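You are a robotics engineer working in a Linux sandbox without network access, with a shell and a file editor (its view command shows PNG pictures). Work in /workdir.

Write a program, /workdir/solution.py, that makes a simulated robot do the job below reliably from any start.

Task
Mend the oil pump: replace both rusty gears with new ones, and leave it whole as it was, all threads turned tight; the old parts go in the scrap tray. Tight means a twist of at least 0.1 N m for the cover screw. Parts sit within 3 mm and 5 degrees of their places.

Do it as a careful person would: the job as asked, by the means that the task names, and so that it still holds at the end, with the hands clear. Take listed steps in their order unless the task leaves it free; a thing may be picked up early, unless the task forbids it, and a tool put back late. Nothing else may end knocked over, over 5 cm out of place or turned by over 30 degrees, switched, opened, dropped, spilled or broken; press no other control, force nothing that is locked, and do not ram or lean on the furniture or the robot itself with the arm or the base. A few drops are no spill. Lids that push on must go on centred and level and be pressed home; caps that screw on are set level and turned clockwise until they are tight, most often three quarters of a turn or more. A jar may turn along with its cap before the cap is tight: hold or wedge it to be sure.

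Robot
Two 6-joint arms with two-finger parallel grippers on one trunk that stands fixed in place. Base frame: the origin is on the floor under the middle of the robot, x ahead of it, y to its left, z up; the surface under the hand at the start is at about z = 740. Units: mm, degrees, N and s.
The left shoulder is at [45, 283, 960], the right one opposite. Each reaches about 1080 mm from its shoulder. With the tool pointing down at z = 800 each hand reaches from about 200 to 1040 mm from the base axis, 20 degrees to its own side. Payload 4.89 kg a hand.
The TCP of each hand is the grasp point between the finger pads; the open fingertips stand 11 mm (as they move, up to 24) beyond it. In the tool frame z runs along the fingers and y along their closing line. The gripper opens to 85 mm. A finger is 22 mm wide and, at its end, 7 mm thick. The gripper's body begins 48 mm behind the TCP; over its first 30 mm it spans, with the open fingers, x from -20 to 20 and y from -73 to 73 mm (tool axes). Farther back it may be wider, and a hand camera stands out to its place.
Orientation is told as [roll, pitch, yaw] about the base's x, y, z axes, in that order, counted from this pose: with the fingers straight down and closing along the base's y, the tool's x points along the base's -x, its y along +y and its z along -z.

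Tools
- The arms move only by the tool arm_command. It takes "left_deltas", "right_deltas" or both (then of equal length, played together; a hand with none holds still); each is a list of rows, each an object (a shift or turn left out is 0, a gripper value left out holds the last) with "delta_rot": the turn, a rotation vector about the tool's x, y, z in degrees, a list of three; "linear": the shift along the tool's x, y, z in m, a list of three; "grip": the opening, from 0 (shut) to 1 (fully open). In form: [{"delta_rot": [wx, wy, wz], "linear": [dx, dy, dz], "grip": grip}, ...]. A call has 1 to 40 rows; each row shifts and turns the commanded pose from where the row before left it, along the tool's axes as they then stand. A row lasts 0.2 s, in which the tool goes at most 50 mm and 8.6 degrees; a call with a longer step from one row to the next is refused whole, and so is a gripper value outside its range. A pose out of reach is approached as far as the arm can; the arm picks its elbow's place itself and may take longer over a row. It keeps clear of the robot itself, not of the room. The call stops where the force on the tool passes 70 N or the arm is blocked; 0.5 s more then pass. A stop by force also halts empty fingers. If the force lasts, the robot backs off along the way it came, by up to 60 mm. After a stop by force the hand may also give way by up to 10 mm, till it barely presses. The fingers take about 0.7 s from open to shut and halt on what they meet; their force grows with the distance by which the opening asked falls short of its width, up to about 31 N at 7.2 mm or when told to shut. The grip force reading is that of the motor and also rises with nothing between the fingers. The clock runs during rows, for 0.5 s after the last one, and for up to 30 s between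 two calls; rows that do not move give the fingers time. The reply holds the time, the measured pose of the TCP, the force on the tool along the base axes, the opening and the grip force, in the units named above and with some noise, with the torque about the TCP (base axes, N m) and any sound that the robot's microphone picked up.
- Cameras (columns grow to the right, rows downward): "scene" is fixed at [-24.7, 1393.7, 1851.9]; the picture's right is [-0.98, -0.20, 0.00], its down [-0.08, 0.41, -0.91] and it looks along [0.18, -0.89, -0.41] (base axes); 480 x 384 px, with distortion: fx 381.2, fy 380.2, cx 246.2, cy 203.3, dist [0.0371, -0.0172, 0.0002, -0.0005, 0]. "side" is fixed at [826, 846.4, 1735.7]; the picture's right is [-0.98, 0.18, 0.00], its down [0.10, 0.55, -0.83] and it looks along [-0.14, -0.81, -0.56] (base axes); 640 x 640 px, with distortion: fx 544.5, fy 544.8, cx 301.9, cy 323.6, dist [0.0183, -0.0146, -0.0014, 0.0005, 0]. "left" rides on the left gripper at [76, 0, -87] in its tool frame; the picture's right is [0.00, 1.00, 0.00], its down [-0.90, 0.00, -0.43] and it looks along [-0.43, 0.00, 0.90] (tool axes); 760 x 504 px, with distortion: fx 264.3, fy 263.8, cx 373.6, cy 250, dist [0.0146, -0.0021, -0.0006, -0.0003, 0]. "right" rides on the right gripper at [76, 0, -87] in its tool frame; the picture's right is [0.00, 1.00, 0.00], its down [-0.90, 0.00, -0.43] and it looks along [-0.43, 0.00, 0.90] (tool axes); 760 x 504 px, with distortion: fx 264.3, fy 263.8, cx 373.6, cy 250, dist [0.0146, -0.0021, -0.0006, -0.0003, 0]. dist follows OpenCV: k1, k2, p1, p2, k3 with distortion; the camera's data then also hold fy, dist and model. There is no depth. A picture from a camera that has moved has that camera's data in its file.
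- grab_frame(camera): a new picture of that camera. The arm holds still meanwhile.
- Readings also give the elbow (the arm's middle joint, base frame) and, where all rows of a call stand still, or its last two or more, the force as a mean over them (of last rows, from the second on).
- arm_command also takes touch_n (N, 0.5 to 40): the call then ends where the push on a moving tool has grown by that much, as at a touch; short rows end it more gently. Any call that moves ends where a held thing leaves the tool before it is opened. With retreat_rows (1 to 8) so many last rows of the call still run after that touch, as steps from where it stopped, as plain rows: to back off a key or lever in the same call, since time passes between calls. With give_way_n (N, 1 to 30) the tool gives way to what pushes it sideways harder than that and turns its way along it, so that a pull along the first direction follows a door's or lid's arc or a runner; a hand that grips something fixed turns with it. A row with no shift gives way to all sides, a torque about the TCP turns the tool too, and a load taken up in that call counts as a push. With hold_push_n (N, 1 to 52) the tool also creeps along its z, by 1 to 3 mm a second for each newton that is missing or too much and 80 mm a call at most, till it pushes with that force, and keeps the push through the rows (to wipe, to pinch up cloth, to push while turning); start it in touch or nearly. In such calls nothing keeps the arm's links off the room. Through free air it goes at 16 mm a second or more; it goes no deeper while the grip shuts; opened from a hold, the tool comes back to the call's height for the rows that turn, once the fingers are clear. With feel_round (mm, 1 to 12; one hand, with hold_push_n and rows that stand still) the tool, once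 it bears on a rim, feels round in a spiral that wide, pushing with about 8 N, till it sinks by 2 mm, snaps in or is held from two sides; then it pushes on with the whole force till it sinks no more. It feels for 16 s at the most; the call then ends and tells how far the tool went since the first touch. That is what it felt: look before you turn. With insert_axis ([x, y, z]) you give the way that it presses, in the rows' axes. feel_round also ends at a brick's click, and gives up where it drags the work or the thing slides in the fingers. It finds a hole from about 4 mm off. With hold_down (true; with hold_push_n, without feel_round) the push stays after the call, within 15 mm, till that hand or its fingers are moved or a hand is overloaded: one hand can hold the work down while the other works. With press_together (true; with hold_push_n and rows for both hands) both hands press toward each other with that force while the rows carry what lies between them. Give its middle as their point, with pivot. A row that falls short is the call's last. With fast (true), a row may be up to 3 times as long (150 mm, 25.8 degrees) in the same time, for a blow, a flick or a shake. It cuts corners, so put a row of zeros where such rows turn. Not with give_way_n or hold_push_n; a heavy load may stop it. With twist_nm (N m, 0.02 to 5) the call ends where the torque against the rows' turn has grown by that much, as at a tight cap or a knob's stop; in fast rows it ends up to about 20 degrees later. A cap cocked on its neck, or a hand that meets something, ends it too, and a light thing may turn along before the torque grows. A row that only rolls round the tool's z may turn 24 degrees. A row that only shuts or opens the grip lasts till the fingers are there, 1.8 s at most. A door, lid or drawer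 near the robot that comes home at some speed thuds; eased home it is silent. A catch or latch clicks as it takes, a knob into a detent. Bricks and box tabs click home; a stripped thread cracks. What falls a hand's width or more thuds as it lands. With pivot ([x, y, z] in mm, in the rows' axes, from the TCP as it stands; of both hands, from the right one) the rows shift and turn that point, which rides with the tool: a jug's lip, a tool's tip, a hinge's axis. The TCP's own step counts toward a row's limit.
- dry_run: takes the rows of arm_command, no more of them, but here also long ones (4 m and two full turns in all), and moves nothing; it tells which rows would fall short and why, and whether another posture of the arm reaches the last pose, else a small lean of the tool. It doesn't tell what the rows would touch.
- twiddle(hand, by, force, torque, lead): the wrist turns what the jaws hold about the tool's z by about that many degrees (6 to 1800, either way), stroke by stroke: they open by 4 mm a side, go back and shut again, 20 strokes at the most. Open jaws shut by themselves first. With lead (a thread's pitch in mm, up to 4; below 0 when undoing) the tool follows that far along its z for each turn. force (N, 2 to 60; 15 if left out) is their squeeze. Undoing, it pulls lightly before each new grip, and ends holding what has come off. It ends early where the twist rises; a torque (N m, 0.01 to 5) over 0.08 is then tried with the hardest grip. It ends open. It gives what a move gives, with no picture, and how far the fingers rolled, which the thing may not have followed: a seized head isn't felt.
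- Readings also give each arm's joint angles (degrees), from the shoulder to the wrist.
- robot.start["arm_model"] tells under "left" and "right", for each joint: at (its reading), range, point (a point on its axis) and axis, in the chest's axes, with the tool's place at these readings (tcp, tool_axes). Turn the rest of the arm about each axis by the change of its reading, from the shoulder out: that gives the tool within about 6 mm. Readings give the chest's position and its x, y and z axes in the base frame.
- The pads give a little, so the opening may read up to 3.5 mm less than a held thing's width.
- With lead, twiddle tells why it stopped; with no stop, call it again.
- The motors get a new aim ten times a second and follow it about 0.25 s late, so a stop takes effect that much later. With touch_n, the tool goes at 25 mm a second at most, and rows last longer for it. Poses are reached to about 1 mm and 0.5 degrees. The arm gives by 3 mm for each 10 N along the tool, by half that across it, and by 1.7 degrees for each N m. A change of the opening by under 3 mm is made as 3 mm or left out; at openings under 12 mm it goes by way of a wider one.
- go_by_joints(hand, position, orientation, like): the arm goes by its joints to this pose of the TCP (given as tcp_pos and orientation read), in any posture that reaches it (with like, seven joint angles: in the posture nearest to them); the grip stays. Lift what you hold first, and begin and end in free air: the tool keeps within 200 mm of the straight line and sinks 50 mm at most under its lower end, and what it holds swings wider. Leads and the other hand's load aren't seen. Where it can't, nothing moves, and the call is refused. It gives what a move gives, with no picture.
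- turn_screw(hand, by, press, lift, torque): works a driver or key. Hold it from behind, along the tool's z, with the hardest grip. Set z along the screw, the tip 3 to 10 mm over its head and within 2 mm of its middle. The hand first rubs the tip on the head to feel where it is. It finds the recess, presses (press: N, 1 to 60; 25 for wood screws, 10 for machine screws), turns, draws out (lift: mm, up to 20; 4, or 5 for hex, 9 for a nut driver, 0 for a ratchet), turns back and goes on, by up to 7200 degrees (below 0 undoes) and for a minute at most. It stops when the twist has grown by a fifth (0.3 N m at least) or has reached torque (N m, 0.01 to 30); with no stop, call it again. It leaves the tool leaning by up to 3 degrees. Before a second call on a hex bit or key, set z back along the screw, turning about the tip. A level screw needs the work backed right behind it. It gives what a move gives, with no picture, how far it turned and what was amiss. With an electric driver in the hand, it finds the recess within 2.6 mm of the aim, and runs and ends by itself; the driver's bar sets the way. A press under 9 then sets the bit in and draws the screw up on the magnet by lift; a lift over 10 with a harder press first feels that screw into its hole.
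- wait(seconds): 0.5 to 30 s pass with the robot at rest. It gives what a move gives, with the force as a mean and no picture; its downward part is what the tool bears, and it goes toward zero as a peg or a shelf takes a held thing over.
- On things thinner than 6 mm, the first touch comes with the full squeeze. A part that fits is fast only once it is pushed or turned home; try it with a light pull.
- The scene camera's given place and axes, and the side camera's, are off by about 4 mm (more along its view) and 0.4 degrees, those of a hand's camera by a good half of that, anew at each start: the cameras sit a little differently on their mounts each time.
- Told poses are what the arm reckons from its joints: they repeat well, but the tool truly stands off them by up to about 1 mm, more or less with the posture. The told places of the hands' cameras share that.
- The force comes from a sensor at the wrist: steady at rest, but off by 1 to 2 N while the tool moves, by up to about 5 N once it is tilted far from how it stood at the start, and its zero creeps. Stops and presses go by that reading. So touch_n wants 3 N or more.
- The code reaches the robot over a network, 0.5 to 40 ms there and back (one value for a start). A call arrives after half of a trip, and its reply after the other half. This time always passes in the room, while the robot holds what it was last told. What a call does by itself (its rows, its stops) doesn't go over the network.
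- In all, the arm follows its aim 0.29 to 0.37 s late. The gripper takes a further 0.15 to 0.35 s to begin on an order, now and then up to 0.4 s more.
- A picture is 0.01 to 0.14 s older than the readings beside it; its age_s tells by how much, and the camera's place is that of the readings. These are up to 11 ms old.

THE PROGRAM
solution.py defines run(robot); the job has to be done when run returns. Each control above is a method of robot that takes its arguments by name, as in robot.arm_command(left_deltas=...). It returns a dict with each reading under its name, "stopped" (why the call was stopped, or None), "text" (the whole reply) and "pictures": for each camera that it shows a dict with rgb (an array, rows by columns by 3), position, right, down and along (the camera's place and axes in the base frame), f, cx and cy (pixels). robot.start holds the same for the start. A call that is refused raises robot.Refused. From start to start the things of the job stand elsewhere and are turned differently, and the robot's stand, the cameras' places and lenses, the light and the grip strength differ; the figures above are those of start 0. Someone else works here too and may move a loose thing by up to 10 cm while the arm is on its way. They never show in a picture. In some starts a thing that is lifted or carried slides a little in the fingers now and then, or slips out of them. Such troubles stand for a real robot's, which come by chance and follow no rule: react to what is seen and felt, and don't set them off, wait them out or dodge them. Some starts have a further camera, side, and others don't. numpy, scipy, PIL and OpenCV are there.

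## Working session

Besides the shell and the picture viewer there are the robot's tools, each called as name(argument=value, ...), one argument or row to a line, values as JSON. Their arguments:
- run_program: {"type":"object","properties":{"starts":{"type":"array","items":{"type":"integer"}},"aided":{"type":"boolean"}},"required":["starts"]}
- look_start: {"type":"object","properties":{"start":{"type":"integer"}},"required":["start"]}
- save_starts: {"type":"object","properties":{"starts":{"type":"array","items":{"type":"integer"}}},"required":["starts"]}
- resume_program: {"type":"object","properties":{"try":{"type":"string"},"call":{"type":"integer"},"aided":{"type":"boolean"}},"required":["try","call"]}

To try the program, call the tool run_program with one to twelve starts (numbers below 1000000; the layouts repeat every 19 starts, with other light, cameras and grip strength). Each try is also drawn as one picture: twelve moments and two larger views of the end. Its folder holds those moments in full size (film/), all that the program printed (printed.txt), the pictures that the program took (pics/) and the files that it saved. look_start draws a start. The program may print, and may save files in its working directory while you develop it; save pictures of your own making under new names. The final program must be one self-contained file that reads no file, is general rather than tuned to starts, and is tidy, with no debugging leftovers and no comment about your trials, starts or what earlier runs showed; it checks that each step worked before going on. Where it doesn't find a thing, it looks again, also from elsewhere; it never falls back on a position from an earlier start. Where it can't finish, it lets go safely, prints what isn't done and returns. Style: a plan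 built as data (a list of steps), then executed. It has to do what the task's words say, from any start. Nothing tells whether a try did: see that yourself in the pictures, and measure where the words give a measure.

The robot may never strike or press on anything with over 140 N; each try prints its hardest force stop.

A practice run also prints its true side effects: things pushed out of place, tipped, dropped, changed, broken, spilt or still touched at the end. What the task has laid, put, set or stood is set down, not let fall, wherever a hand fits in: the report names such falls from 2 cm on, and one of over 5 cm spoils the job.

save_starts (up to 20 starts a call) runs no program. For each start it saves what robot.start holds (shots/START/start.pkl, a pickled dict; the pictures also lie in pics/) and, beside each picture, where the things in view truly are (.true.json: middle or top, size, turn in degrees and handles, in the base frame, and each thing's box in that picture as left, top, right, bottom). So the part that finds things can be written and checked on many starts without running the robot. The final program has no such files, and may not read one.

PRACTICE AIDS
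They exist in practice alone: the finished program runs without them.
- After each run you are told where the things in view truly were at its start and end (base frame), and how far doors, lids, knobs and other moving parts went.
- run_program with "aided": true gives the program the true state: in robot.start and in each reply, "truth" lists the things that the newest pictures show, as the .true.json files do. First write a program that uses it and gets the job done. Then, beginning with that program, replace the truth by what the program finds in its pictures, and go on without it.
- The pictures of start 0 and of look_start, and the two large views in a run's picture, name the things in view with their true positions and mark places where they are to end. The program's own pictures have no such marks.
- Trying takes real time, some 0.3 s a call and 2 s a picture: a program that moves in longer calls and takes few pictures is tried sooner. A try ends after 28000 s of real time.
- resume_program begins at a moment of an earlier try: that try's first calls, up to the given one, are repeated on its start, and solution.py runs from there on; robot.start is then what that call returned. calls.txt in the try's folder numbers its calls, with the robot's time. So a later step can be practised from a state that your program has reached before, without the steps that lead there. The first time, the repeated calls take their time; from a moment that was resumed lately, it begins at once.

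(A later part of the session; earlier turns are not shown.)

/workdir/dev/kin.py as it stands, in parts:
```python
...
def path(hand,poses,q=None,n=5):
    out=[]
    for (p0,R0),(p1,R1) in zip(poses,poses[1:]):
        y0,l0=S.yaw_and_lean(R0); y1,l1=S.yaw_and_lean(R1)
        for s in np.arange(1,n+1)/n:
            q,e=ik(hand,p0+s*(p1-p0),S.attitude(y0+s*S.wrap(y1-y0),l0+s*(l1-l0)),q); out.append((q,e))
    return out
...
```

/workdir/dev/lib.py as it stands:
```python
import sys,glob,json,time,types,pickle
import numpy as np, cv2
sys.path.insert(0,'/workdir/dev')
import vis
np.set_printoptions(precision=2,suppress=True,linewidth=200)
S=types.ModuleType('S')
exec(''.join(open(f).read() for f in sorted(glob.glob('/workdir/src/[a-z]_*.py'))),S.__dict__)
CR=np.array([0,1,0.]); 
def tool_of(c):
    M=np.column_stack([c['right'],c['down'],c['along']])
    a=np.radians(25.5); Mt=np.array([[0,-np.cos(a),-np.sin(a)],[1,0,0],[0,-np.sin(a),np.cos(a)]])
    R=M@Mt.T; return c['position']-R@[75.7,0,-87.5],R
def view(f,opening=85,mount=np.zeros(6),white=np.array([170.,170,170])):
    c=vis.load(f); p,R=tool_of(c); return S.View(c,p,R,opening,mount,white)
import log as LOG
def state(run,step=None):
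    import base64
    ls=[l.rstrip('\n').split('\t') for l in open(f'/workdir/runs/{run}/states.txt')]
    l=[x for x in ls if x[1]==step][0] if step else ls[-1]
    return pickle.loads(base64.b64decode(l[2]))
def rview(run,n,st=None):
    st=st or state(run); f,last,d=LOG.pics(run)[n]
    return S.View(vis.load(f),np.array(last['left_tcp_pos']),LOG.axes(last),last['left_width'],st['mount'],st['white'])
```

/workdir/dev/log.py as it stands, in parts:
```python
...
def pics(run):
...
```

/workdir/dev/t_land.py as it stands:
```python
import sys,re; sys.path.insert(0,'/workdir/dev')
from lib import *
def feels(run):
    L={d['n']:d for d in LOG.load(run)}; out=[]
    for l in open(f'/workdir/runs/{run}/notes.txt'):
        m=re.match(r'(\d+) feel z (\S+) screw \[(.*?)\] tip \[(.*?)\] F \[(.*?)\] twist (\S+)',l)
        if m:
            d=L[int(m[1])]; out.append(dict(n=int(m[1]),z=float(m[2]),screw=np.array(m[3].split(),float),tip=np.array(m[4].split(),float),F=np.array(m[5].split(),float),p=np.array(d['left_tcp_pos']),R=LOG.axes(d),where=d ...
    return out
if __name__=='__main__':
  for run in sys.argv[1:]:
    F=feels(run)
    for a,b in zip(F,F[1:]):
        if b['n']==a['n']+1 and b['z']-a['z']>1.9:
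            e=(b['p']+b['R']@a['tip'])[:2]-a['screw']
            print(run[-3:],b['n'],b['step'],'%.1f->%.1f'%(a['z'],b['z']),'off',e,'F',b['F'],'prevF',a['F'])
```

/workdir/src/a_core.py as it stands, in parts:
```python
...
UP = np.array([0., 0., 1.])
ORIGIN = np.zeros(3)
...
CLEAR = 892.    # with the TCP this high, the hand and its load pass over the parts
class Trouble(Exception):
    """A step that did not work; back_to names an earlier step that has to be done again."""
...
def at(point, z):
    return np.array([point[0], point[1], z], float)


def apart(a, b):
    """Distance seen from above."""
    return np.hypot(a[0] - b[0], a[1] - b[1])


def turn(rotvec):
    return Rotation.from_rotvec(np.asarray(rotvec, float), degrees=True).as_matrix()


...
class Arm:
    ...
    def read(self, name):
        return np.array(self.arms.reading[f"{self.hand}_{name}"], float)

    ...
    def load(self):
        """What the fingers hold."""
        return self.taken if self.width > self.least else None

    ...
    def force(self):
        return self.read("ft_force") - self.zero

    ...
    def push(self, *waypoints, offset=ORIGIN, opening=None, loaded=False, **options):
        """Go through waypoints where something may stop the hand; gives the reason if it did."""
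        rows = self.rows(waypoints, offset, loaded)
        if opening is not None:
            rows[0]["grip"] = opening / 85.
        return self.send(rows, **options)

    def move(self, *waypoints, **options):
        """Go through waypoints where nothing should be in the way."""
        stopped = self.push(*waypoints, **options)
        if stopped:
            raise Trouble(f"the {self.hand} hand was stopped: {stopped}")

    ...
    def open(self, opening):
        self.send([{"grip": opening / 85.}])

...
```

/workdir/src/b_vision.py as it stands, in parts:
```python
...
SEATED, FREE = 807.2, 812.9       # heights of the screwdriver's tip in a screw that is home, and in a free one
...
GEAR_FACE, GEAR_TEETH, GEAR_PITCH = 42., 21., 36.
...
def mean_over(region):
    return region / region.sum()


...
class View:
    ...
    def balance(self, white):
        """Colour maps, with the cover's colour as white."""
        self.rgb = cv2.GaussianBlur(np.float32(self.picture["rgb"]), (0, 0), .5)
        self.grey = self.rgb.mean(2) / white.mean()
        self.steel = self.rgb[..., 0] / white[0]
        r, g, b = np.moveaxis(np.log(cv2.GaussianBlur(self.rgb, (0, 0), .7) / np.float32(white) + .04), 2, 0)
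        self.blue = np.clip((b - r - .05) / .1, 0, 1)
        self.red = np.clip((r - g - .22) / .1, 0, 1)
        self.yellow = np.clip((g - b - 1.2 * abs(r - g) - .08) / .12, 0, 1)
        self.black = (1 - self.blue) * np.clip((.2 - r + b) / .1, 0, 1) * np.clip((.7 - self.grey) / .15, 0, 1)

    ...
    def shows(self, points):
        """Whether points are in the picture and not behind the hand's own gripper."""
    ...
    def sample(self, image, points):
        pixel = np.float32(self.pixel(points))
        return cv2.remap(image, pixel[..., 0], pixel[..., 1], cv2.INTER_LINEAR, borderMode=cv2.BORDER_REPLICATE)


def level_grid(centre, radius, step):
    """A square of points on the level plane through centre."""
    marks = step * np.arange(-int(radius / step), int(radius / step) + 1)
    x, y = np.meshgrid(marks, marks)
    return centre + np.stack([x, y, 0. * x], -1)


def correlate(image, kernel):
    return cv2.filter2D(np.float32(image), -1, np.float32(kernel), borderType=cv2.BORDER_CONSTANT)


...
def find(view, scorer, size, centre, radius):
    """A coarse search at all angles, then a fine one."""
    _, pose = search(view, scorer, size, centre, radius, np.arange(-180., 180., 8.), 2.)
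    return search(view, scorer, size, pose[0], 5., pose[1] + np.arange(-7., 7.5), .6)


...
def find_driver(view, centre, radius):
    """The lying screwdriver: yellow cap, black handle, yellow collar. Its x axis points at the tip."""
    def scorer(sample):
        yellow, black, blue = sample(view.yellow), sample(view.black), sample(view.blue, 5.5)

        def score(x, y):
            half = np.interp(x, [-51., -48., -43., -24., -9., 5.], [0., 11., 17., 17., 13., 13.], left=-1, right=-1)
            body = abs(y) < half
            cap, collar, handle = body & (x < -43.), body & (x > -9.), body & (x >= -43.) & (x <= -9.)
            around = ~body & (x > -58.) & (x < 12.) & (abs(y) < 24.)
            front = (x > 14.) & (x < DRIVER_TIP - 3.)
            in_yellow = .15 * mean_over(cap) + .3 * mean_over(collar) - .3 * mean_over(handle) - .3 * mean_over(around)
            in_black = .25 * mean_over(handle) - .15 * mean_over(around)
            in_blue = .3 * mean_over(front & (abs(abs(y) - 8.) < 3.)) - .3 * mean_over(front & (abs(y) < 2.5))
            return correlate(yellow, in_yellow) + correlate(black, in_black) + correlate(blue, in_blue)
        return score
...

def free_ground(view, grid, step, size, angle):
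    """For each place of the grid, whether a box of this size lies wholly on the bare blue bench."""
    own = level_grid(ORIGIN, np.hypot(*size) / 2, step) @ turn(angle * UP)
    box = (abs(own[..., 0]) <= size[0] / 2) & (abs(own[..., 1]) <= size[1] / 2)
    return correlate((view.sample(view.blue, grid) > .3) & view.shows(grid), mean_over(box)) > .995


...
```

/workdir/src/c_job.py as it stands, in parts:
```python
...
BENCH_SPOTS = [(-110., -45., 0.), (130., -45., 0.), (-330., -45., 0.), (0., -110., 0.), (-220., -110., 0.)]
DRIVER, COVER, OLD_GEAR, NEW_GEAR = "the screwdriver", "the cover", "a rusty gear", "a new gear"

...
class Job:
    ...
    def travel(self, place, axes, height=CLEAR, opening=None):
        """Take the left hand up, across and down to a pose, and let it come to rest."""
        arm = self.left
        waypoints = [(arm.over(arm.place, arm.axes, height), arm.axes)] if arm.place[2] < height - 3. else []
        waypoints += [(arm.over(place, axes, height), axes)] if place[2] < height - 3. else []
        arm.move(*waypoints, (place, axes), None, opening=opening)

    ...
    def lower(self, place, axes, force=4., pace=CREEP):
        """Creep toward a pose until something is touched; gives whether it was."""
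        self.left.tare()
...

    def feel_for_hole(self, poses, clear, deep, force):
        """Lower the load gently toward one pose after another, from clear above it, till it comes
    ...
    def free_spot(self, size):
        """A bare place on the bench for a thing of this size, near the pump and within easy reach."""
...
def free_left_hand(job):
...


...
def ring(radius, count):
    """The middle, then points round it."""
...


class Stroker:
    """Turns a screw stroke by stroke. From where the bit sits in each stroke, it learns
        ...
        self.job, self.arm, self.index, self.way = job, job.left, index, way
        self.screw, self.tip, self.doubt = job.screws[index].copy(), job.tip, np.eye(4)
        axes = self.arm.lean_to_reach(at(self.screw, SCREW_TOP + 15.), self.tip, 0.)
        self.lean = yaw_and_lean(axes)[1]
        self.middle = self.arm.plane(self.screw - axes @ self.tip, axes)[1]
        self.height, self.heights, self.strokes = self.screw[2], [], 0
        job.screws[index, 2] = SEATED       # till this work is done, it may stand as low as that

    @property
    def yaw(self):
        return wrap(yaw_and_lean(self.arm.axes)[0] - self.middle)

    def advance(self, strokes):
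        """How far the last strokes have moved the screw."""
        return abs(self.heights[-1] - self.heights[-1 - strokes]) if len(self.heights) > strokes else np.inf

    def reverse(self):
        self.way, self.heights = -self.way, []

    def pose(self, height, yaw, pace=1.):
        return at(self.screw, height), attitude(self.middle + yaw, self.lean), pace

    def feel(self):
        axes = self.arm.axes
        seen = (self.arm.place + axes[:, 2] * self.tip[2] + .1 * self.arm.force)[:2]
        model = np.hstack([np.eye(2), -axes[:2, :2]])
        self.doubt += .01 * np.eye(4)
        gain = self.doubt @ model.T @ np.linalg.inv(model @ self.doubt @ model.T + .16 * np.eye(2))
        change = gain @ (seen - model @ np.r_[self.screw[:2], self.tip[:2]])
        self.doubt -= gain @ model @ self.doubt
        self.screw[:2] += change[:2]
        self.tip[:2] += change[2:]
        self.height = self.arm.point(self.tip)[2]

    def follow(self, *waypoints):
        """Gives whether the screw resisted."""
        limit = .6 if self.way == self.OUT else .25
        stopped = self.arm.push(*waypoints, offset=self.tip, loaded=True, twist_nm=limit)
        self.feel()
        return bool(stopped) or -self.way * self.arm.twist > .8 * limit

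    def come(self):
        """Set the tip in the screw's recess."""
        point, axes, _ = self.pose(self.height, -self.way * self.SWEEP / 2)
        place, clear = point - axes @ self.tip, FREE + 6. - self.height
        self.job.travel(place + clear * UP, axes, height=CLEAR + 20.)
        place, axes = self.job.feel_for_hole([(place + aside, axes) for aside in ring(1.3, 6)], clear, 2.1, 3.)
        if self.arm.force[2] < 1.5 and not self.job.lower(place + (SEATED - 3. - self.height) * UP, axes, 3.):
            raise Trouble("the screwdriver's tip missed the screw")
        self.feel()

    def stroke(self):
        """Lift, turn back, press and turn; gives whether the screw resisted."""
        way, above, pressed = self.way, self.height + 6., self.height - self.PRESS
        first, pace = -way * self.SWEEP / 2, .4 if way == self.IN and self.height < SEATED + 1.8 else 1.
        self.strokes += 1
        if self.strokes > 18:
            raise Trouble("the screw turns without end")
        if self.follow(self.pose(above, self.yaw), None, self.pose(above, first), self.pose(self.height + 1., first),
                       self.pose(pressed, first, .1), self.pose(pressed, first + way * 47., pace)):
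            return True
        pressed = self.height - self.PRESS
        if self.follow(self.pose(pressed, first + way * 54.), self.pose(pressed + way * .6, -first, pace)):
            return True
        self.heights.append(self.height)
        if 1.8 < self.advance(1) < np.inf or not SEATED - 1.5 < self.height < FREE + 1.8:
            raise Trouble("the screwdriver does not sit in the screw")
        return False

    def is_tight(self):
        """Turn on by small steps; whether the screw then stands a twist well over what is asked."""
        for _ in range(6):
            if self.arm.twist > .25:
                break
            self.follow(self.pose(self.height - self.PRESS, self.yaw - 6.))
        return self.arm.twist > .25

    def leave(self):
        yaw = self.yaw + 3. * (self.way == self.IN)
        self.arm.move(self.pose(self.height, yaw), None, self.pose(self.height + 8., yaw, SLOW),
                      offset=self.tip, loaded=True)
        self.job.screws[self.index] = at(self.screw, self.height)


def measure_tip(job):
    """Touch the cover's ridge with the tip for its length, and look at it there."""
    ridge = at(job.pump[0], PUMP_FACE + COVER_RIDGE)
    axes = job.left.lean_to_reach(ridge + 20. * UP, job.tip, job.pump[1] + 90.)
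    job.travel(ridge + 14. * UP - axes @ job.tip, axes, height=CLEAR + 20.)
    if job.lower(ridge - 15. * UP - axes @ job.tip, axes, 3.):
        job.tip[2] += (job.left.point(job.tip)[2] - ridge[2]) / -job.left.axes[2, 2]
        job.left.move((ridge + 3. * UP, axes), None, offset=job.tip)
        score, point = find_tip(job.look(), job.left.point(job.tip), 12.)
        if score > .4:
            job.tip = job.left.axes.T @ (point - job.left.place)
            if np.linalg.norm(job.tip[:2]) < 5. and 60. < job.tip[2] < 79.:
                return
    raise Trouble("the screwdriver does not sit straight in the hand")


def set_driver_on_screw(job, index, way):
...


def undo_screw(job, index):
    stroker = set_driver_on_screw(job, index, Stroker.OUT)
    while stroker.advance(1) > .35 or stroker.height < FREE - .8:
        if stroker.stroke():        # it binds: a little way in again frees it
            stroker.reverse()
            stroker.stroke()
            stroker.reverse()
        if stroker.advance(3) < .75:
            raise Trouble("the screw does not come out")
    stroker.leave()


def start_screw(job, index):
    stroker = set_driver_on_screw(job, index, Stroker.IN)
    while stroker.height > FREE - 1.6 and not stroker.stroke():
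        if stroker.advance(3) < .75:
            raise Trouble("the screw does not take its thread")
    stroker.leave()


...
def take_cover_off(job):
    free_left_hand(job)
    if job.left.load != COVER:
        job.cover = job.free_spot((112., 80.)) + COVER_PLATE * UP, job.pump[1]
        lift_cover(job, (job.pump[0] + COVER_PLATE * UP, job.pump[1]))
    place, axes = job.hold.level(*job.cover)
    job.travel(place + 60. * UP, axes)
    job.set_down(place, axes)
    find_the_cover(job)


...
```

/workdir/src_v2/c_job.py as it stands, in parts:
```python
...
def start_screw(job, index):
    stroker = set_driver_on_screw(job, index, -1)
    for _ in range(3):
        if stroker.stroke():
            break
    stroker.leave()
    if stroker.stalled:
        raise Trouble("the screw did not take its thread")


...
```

View /tmp/m.png

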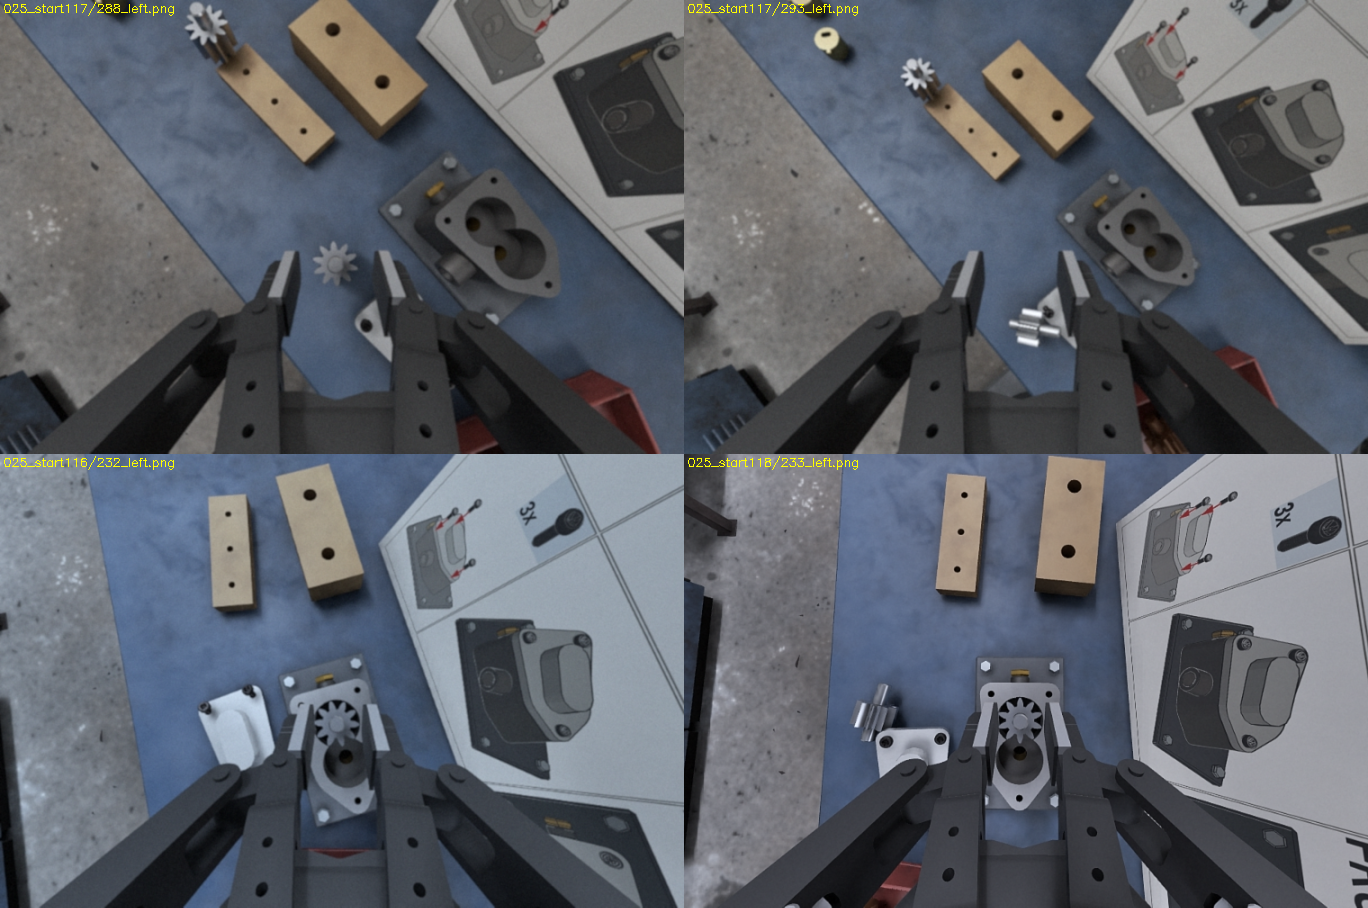

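```bash
cd /workdir && python3 - <<'E'
import sys; sys.path.insert(0,'/workdir/dev')
from t_land import *
L={d['n']:d for d in LOG.load('025_start114')}
for n in (63,64,88,89,90,114,115,116,128,130,131): print(n,[x.split(':')[0] for x in L[n]['where']][-5:-2],[(t[1][2],t[2],t[3]) for t in L[n]['truth'] if t[0]=='cover screw'],L[n].get('left_ft_force'))
for r in sorted(glob.glob('/workdir/runs/025*')):
    r=r.split('/')[-1]; F=feels(r); o=[]
    for s in ('undo screw 1','undo screw 2','undo screw 3'):
        G=[f for f in F if f['step']==s and f['n']<150]
        if not G: continue
        ln=max(int(w.split(':')[1]) for f in G for w in f['where'] if w.startswith('stroke'))
        H=[f for f in G if 'stroke:%d'%ln in f['where']]
        o.append('%d: '%len(H)+' '.join('%.1f'%(f['z']-800) for f in H[-4:]))
    print(r[-3:],' | '.join(o))
E
```

```text
63 ['undo_screw', 'leave', 'move'] [(806.0, 125.0, 0), (800.0, -135.0, 0), (800.0, -135.0, 0)] [0.7, 0.5, 0.0]
64 ['measure_tip', 'travel', 'move'] [(806.0, 125.0, 0), (800.0, -135.0, 0), (800.0, -135.0, 0)] [0.1, -0.3, 0.6]
88 ['undo_screw', 'stroke', 'follow'] [(806.0, 125.0, 0), (806.0, -102.0, 0), (800.0, -135.0, 0)] [1.3, 0.4, 8.0]
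89 ['undo_screw', 'stroke', 'follow'] [(806.0, 125.0, 0), (806.0, 124.0, 0), (800.0, -135.0, 0)] [0.7, 0.2, 7.2]
90 ['undo_screw', 'leave', 'move'] [(806.0, 125.0, 0), (806.0, 122.0, 0), (800.0, -135.0, 0)] [0.7, -0.2, -0.4]
114 ['undo_screw', 'stroke', 'follow'] [(806.0, 125.0, 0), (806.0, 122.0, 0), (806.0, -153.0, 0)] [1.0, -0.1, 6.2]
115 ['undo_screw', 'stroke', 'follow'] [(806.0, 125.0, 0), (806.0, 122.0, 0), (806.0, -110.0, 0)] [1.1, 0.3, 7.6]
116 ['undo_screw', 'stroke', 'follow'] [(806.0, 125.0, 0), (806.0, 122.0, 0), (806.0, 116.0, 0)] [0.9, -0.3, 4.8]
128 ['take_cover_off', 'lift_cover', 'approach'] [(806.0, 125.0, 0), (806.0, 122.0, 0), (806.0, 40.0, 0)] [0.0, 0.0, 0.4]
130 ['take_cover_off', 'lift_cover'] [(806.0, 125.0, 0), (806.0, 121.0, 0), (806.0, 40.0, 0)] [0.2, 0.2, -1.2]
131 ['take_cover_off', 'lift_cover'] [(806.0, 125.0, 0), (806.0, 121.0, 0), (806.0, 40.0, 0)] [0.0, 0.4, 0.1]
114 9: 11.3 12.0 13.0 12.9 | 9: 11.2 11.9 12.7 12.7 | 9: 11.5 12.0 12.6 12.5
115 
116 9: 10.8 11.3 12.2 12.4 | 9: 11.1 12.0 12.7 13.0 | 9: 11.2 12.0 12.7 12.9
117 10: 11.4 12.1 12.8 12.7 | 9: 11.2 12.0 12.6 12.9
118 10: 11.5 12.4 12.8 12.8 | 9: 11.5 12.2 12.9 12.9 | 9: 11.3 12.0 12.9 13.1
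119 9: 11.4 12.1 12.9 12.7 | 9: 11.3 12.2 12.7 12.9 | 9: 11.2 12.3 12.9 12.8
120 9: 11.6 12.2 12.9 12.8 | 9: 11.1 11.9 12.6 12.9 | 9: 11.5 12.0 12.7 12.7
121 9: 11.1 11.7 12.7 12.6 | 9: 11.3 12.0 12.8 13.0 | 9: 11.7 12.2 13.0 12.9
122 10: 12.0 12.7 13.1 13.1 | 9: 11.3 12.1 12.7 12.8 | 9: 11.4 12.2 13.0 13.0
123 9: 11.2 11.7 12.7 12.7 | 9: 11.3 11.8 12.6 12.5 | 9: 11.4 11.9 12.4 12.7
124 9: 11.3 12.0 12.7 12.5 | 9: 11.2 12.0 12.7 12.7 | 9: 11.2 12.2 12.6 12.7
125 9: 11.1 11.8 12.5 12.5 | 9: 11.2 11.8 12.5 12.5 | 9: 11.5 12.2 12.8 12.8
```

```bash
cd /workdir && python3 - <<'E'
s=open('src/c_job.py').read()
def rep(a,b):
    global s
    assert a in s,a
    s=s.replace(a,b)
def sub(a,b,new):
    global s
    i=s.index(a); j=s.index(b,i); s=s[:i]+new+s[j:]
sub("    def feel(self):","def measure_tip",'''    @property
    def rides(self):
        """Whether the tip stands on top of the head instead of in its recess."""
        return self.arm.point(self.tip)[2] > self.height + 1.9

    def feel(self):
        axes = self.arm.axes
        seen = (self.arm.place + axes[:, 2] * self.tip[2] + .1 * self.arm.force)[:2]
        model = np.hstack([np.eye(2), -axes[:2, :2]])
        self.doubt += .01 * np.eye(4)
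        gain = self.doubt @ model.T @ np.linalg.inv(model @ self.doubt @ model.T + .16 * np.eye(2))
        change = gain @ (seen - model @ np.r_[self.screw[:2], self.tip[:2]])
        self.doubt -= gain @ model @ self.doubt
        self.screw[:2] += change[:2]
        self.tip[:2] += change[2:]
        self.height = self.arm.point(self.tip)[2]
        if not SEATED - 1.8 < self.height < FREE + 2.:
            raise Trouble("the screwdriver has shifted in the hand")

    def follow(self, *waypoints):
        """Gives whether the screw resisted."""
        limit = .6 if self.way == self.OUT and self.height < SEATED + 2. else .25
        stopped = self.arm.push(*waypoints, offset=self.tip, loaded=True, twist_nm=limit)
        return bool(stopped) or -self.way * self.arm.twist > .8 * limit

    def come(self):
        """Set the tip in the screw's recess."""
        point, axes, _ = self.pose(self.height, -self.way * self.SWEEP / 2)
        place, clear = point - axes @ self.tip, FREE + 6. - self.height
        self.job.travel(place + clear * UP, axes, height=CLEAR + 10.)
        place, axes = self.job.feel_for_hole([(place + aside, axes) for aside in ring(1.3, 6)], clear, 2.1, 3.)
        if self.arm.force[2] < 1.5:
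            self.job.lower(place + (SEATED - 3. - self.height) * UP, axes, 3.)
        self.feel()

    def stroke(self):
        """Lift, turn back, press and turn; gives whether the screw resisted."""
        way, above, pressed = self.way, self.height + 6., self.height - self.PRESS
        first, pace = -way * self.SWEEP / 2, .4 if way == self.IN and self.height < SEATED + 1.8 else 1.
        self.strokes += 1
        if self.strokes > 20:
            raise Trouble("the screw turns without end")
        resisted = self.follow(self.lift_off(6.), None, self.pose(above, first), self.pose(self.height + 1., first),
                               self.pose(pressed, first, .1), self.pose(pressed, first + way * 47., pace))
        if self.rides:
            self.come()
            return False
        self.feel()
        if not resisted:
            pressed = self.height - self.PRESS
            resisted = self.follow(self.pose(pressed, first + way * 54.), self.pose(pressed + way * .6, -first, pace))
            self.feel()
            self.heights.append(self.height)
        return resisted

    def is_tight(self):
        """Turn on by small steps; whether the screw then stands a twist well over what is asked."""
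        for _ in range(6):
            if self.arm.twist > .2:
                break
            self.arm.move(self.pose(self.height - self.PRESS, self.yaw - 5.), offset=self.tip, loaded=True)
        return self.arm.twist > .2

    def lift_off(self, rise):
        """The way out of the recess: turning a little anticlockwise, so that a free screw stays free."""
        return self.pose(self.height + rise, self.yaw + (15. if self.way == self.OUT else 3.), .12)

    def leave(self):
        self.arm.move(self.lift_off(8.), offset=self.tip, loaded=True)
        self.job.screws[self.index] = at(self.screw, self.height)


''')
rep('''            if np.linalg.norm(job.tip[:2]) < 5. and 60. < job.tip[2] < 79.:
                return
    raise Trouble(''','''            if np.linalg.norm(job.tip[:2]) < 5. and 62. < job.tip[2] < 79.:
                return
    free_left_hand(job)
    raise Trouble(''')
sub("def undo_screw","def start_screw",'''def undo_screw(job, index):
    stroker = set_driver_on_screw(job, index, Stroker.OUT)
    while not stroker.stalled and (stroker.advance(1) > .35 or stroker.height < FREE - .8):
        if stroker.stroke():        # it binds: a little way in again frees it
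            stroker.reverse()
            stroker.stroke()
            stroker.reverse()
    stroker.leave()
    if stroker.height < SEATED + 2.:
        raise Trouble("the screw does not come out")


''')
rep("        if stroker.advance(3) < .75:\n","        if stroker.stalled:\n")
rep('''    def reverse(self):''','''    @property
    def stalled(self):
        return self.advance(3) < .75

    def reverse(self):''')
rep("job.free_spot((112., 80.))","job.free_spot((112., 88.))")
open('src/c_job.py','w').write(s)
s=open('src/b_vision.py').read()
rep('''    return correlate((view.sample(view.blue, grid) > .3) & view.shows(grid), mean_over(box)) > .995''',
'''    bare = [(view.sample(view.blue, grid + height * UP) > .3) & view.shows(grid + height * UP)
            for height in (0., GEAR_FACE / 2, GEAR_FACE)]
    return correlate(np.all(bare, 0), mean_over(box)) > .995''')
open('src/b_vision.py','w').write(s)
E
cat > dev/t_lying.py <<'E'
import sys; sys.path.insert(0,'/workdir/dev')
from lib import *
def cases(kind,runs,every=1):
    out=[]
    for run in runs:
        k=0; seen=set()
        for n,(f,last,d) in LOG.pics(run).items():
            for t in d['truth']:
                key=tuple(np.round(np.array(last['left_tcp_pos'])/20))
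                if t[0]==kind and t[3]>25 and np.linalg.norm(np.array(t[1])-last['left_tcp_pos'])>60 and key not in seen:
                    v=rview(run,n)
                    if v.shows(np.array(t[1])+np.array([[25,0,0],[-25,0,0],[0,25,0],[0,-25,0]])).all(): out.append((run,n,t)); seen.add(key)
    return out[::every]
if __name__=='__main__':
    C=cases('new gear',['025_start116','025_start117','025_start118','025_start121'],2)[:12]+cases('rusty gear',['025_start120','025_start124'],3)[:4]
    ims=[]
    for run,n,t in C:
        v=rview(run,n); g=S.level_grid(np.array(t[1]),42,.5)
        im=np.hstack([v.sample(v.rgb,g)[...,::-1],np.repeat(v.sample(np.float32(v.blue),g)[...,None],3,2)*255]).astype(np.uint8).copy()
        cv2.putText(im,'%s:%d y%.0f t%d'%(run[-3:],n,t[2],t[3]),(2,12),0,.4,(0,255,255)); ims.append(im)
    while len(ims)%4: ims.append(0*ims[0])
    cv2.imwrite('/tmp/m.png',np.vstack([np.hstack(ims[i:i+4]) for i in range(0,len(ims),4)]))
E
python3 dev/t_lying.py
```

```text
(no output)
```

View /tmp/m.png

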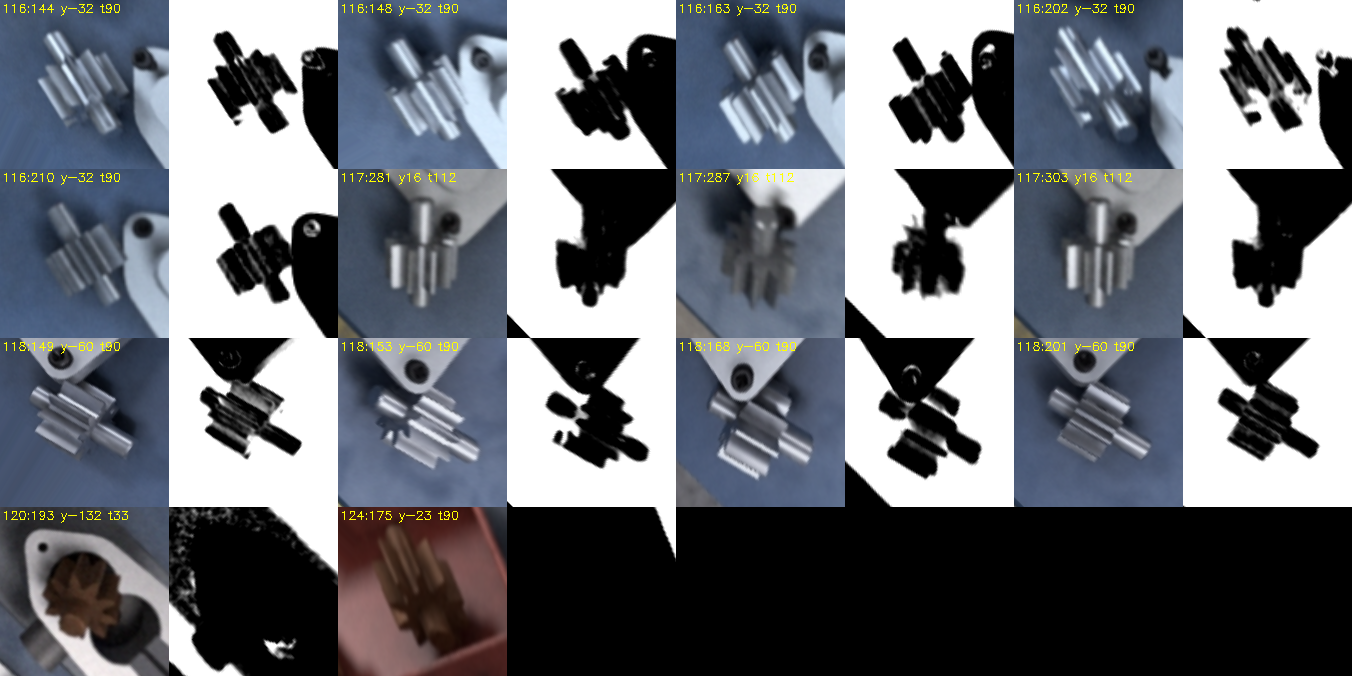

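```bash
cd /workdir && python3 - <<'E'
s=open('src/b_vision.py').read()
def rep(a,b):
    global s
    assert a in s,a
    s=s.replace(a,b)
rep('''        self.black =''','''        self.rust = self.red * np.clip((g - b - .14) / .1, 0, 1) * np.clip((.6 - self.grey) / .1, 0, 1)
        self.black =''')
rep("yellow, black, blue = sample(view.yellow), sample(view.black), sample(view.blue, 5.5)","yellow, black, ground = sample(view.yellow), sample(view.black), sample(view.blue + view.red, 5.5)")
rep("in_blue = .3","in_ground = .3"); rep("correlate(blue, in_blue)","correlate(ground, in_ground)")
rep('''def free_ground''','''def find_lying_gear(view, centre, radius):
    """A new gear on its side: a cross with stripes along it. Its x axis points at the short stub."""
    def scorer(sample):
        steel, bench = sample(np.clip(1 - view.blue - view.red - view.yellow, 0, 1)), sample(view.blue)
        down, right = np.gradient(np.log(sample(view.grey) + .1))
        grain = steel * (right + 1j * down) ** 2

        def score(x, y):
            along = np.gradient(x, axis=1).mean() + 1j * np.gradient(x, axis=0).mean()
            teeth = mean_over((abs(x) < 10.5) & (abs(y) < 17.))
            ends = mean_over((abs(x) > 10.5) & (x > -31.5) & (x < 24.5) & (abs(y) < 6.))
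            notches = mean_over((abs(x) > 13.) & (abs(x) < 26.) & (abs(y) > 8.) & (abs(y) < 18.))
            beyond = mean_over((abs(abs(x + 3.5) - 31.5) < 3.) & (abs(y) < 6.) | (abs(x) < 10.5) & (abs(abs(y) - 22.) < 3.))
            stripes = -correlate((grain * abs(along) ** 2 / along ** 2).real, teeth) / (correlate(abs(grain), teeth) + 1e-3)
            return (correlate(steel, .6 * teeth + .4 * ends) * correlate(bench, .5 * notches + .5 * beyond)
                    * np.clip(.4 + stripes, 0., 1.))
        return score
    return find(view, scorer, 40., centre, radius)


def find_rust(view, centre, radius, usable):
    """The largest rusty patch among the places that are usable; its x axis lies along it."""
    grid = level_grid(centre, radius, 1.5)
    rust = view.sample(view.rust, grid) * view.shows(grid) * usable(grid)
    size = correlate(rust, mean_over(np.linalg.norm(level_grid(ORIGIN, 18., 1.5), axis=-1) < 18.))
    middle = grid[np.unravel_index(size.argmax(), size.shape)]
    weight = mean_over(rust * (np.linalg.norm(grid - middle, axis=-1) < 36.) + 1e-9)
    middle = np.tensordot(weight, grid, 2)
    spread = np.sum(weight * ((grid - middle) @ [1., 1j, 0.]) ** 2)
    return size.max(), (middle, np.degrees(np.angle(spread)) / 2)


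def free_ground''')
open('src/b_vision.py','w').write(s)
E
cat > /tmp/t.py <<'E'
import sys; sys.path.insert(0,'/workdir/dev')
from t_lying import *
np.set_printoptions(precision=0)
from multiprocessing import Pool
def f(a):
    run,n,t=a; v=rview(run,n); c=S.at(t[1],757.); t0=time.time()
    s,p=S.find_lying_gear(v,c+[30,20,0],200.); e=p[0]-c
    return '%s:%d h%.0f off%.0f %.2f e%s a%.0f %.0fs'%(run[-3:],n,v.place[2]-757,S.apart(v.place,c),s,e[:2],p[1],time.time()-t0)
def g(a):
    run,n=a; v=rview(run,n); st=state(run); s,p=S.find_lying_gear(v,S.at(st['pump'][0],757.),300.)
    return '%.2f%s'%(s,((p[0]-st['pump'][0])@S.turn(st['pump'][1]*S.UP))[:2])
C=cases('new gear',['025_start116','025_start117','025_start118','025_start121'],1)
P=Pool(2)
print(*P.map(f,C[::2]),sep='\n')
N=[(r,n) for r in ['025_start124','025_start122','025_start125','025_start119'] for n,(f_,l,d) in LOG.pics(r).items() if 'sightings' in str(d['where'])]
print('neg',*P.map(g,N[:14]))
for n in (41,45,47,49,51,55):
    v=rview('025_start115',n); s,p=S.find_driver(v,np.array([640,-140,757.]),110.); print(n,'%.2f'%s,p,end=' | ')
E
python3 /tmp/t.py
```

```text
116:144 h240 off142 0.78 e[-1.  1.] a58 1s
116:148 h280 off133 0.65 e[3. 6.] a57 1s
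116:163 h186 off134 0.71 e[1. 7.] a57 1s
116:202 h242 off248 0.67 e[-5. -5.] a-124 1s
116:210 h242 off16 0.69 e[1. 3.] a58 1s
117:281 h241 off6 0.70 e[1. 5.] a93 1s
117:287 h243 off177 0.56 e[ 1. 10.] a97 1s
117:303 h241 off7 0.71 e[1. 5.] a91 1s
118:149 h244 off103 0.56 e[-4. -3.] a-149 1s
118:153 h283 off204 0.72 e[5. 4.] a30 1s
118:168 h189 off177 0.57 e[1. 4.] a34 1s
118:201 h242 off26 0.77 e[-3. -1.] a-151 1s
118:207 h244 off190 0.73 e[5. 5.] a30 1s
118:233 h244 off48 0.77 e[-2. -1.] a-153 1s
neg 0.52[-122.  -22.] 0.49[-122.  -22.] 0.50[ -87. -113.] 0.49[-122.  -22.] 0.50[-122.  -22.] 0.47[-115.  -37.] 0.48[-125.  -36.] 0.55[ -56. -137.] 0.48[-125.  -36.] 0.49[ 90. -87.] 0.53[-110.  -45.] 0.45[-233.  -36.] 0.52[-114.  -39.] 0.47[-280. -118.]
41 0.50 (array([ 634., -166.,  757.]), np.float64(-68.0)) | 45 0.49 (array([ 631., -170.,  757.]), np.float64(-61.0)) | 47 0.63 (array([ 636., -163.,  757.]), np.float64(-71.0)) | 49 0.66 (array([ 637., -163.,  757.]), np.float64(-72.0)) | 51 0.09 (array([ 751., -111.,  757.]), np.float64(47.0)) | 55 0.30 (array([711., -51., 757.]), np.float64(-100.0)) | 
```

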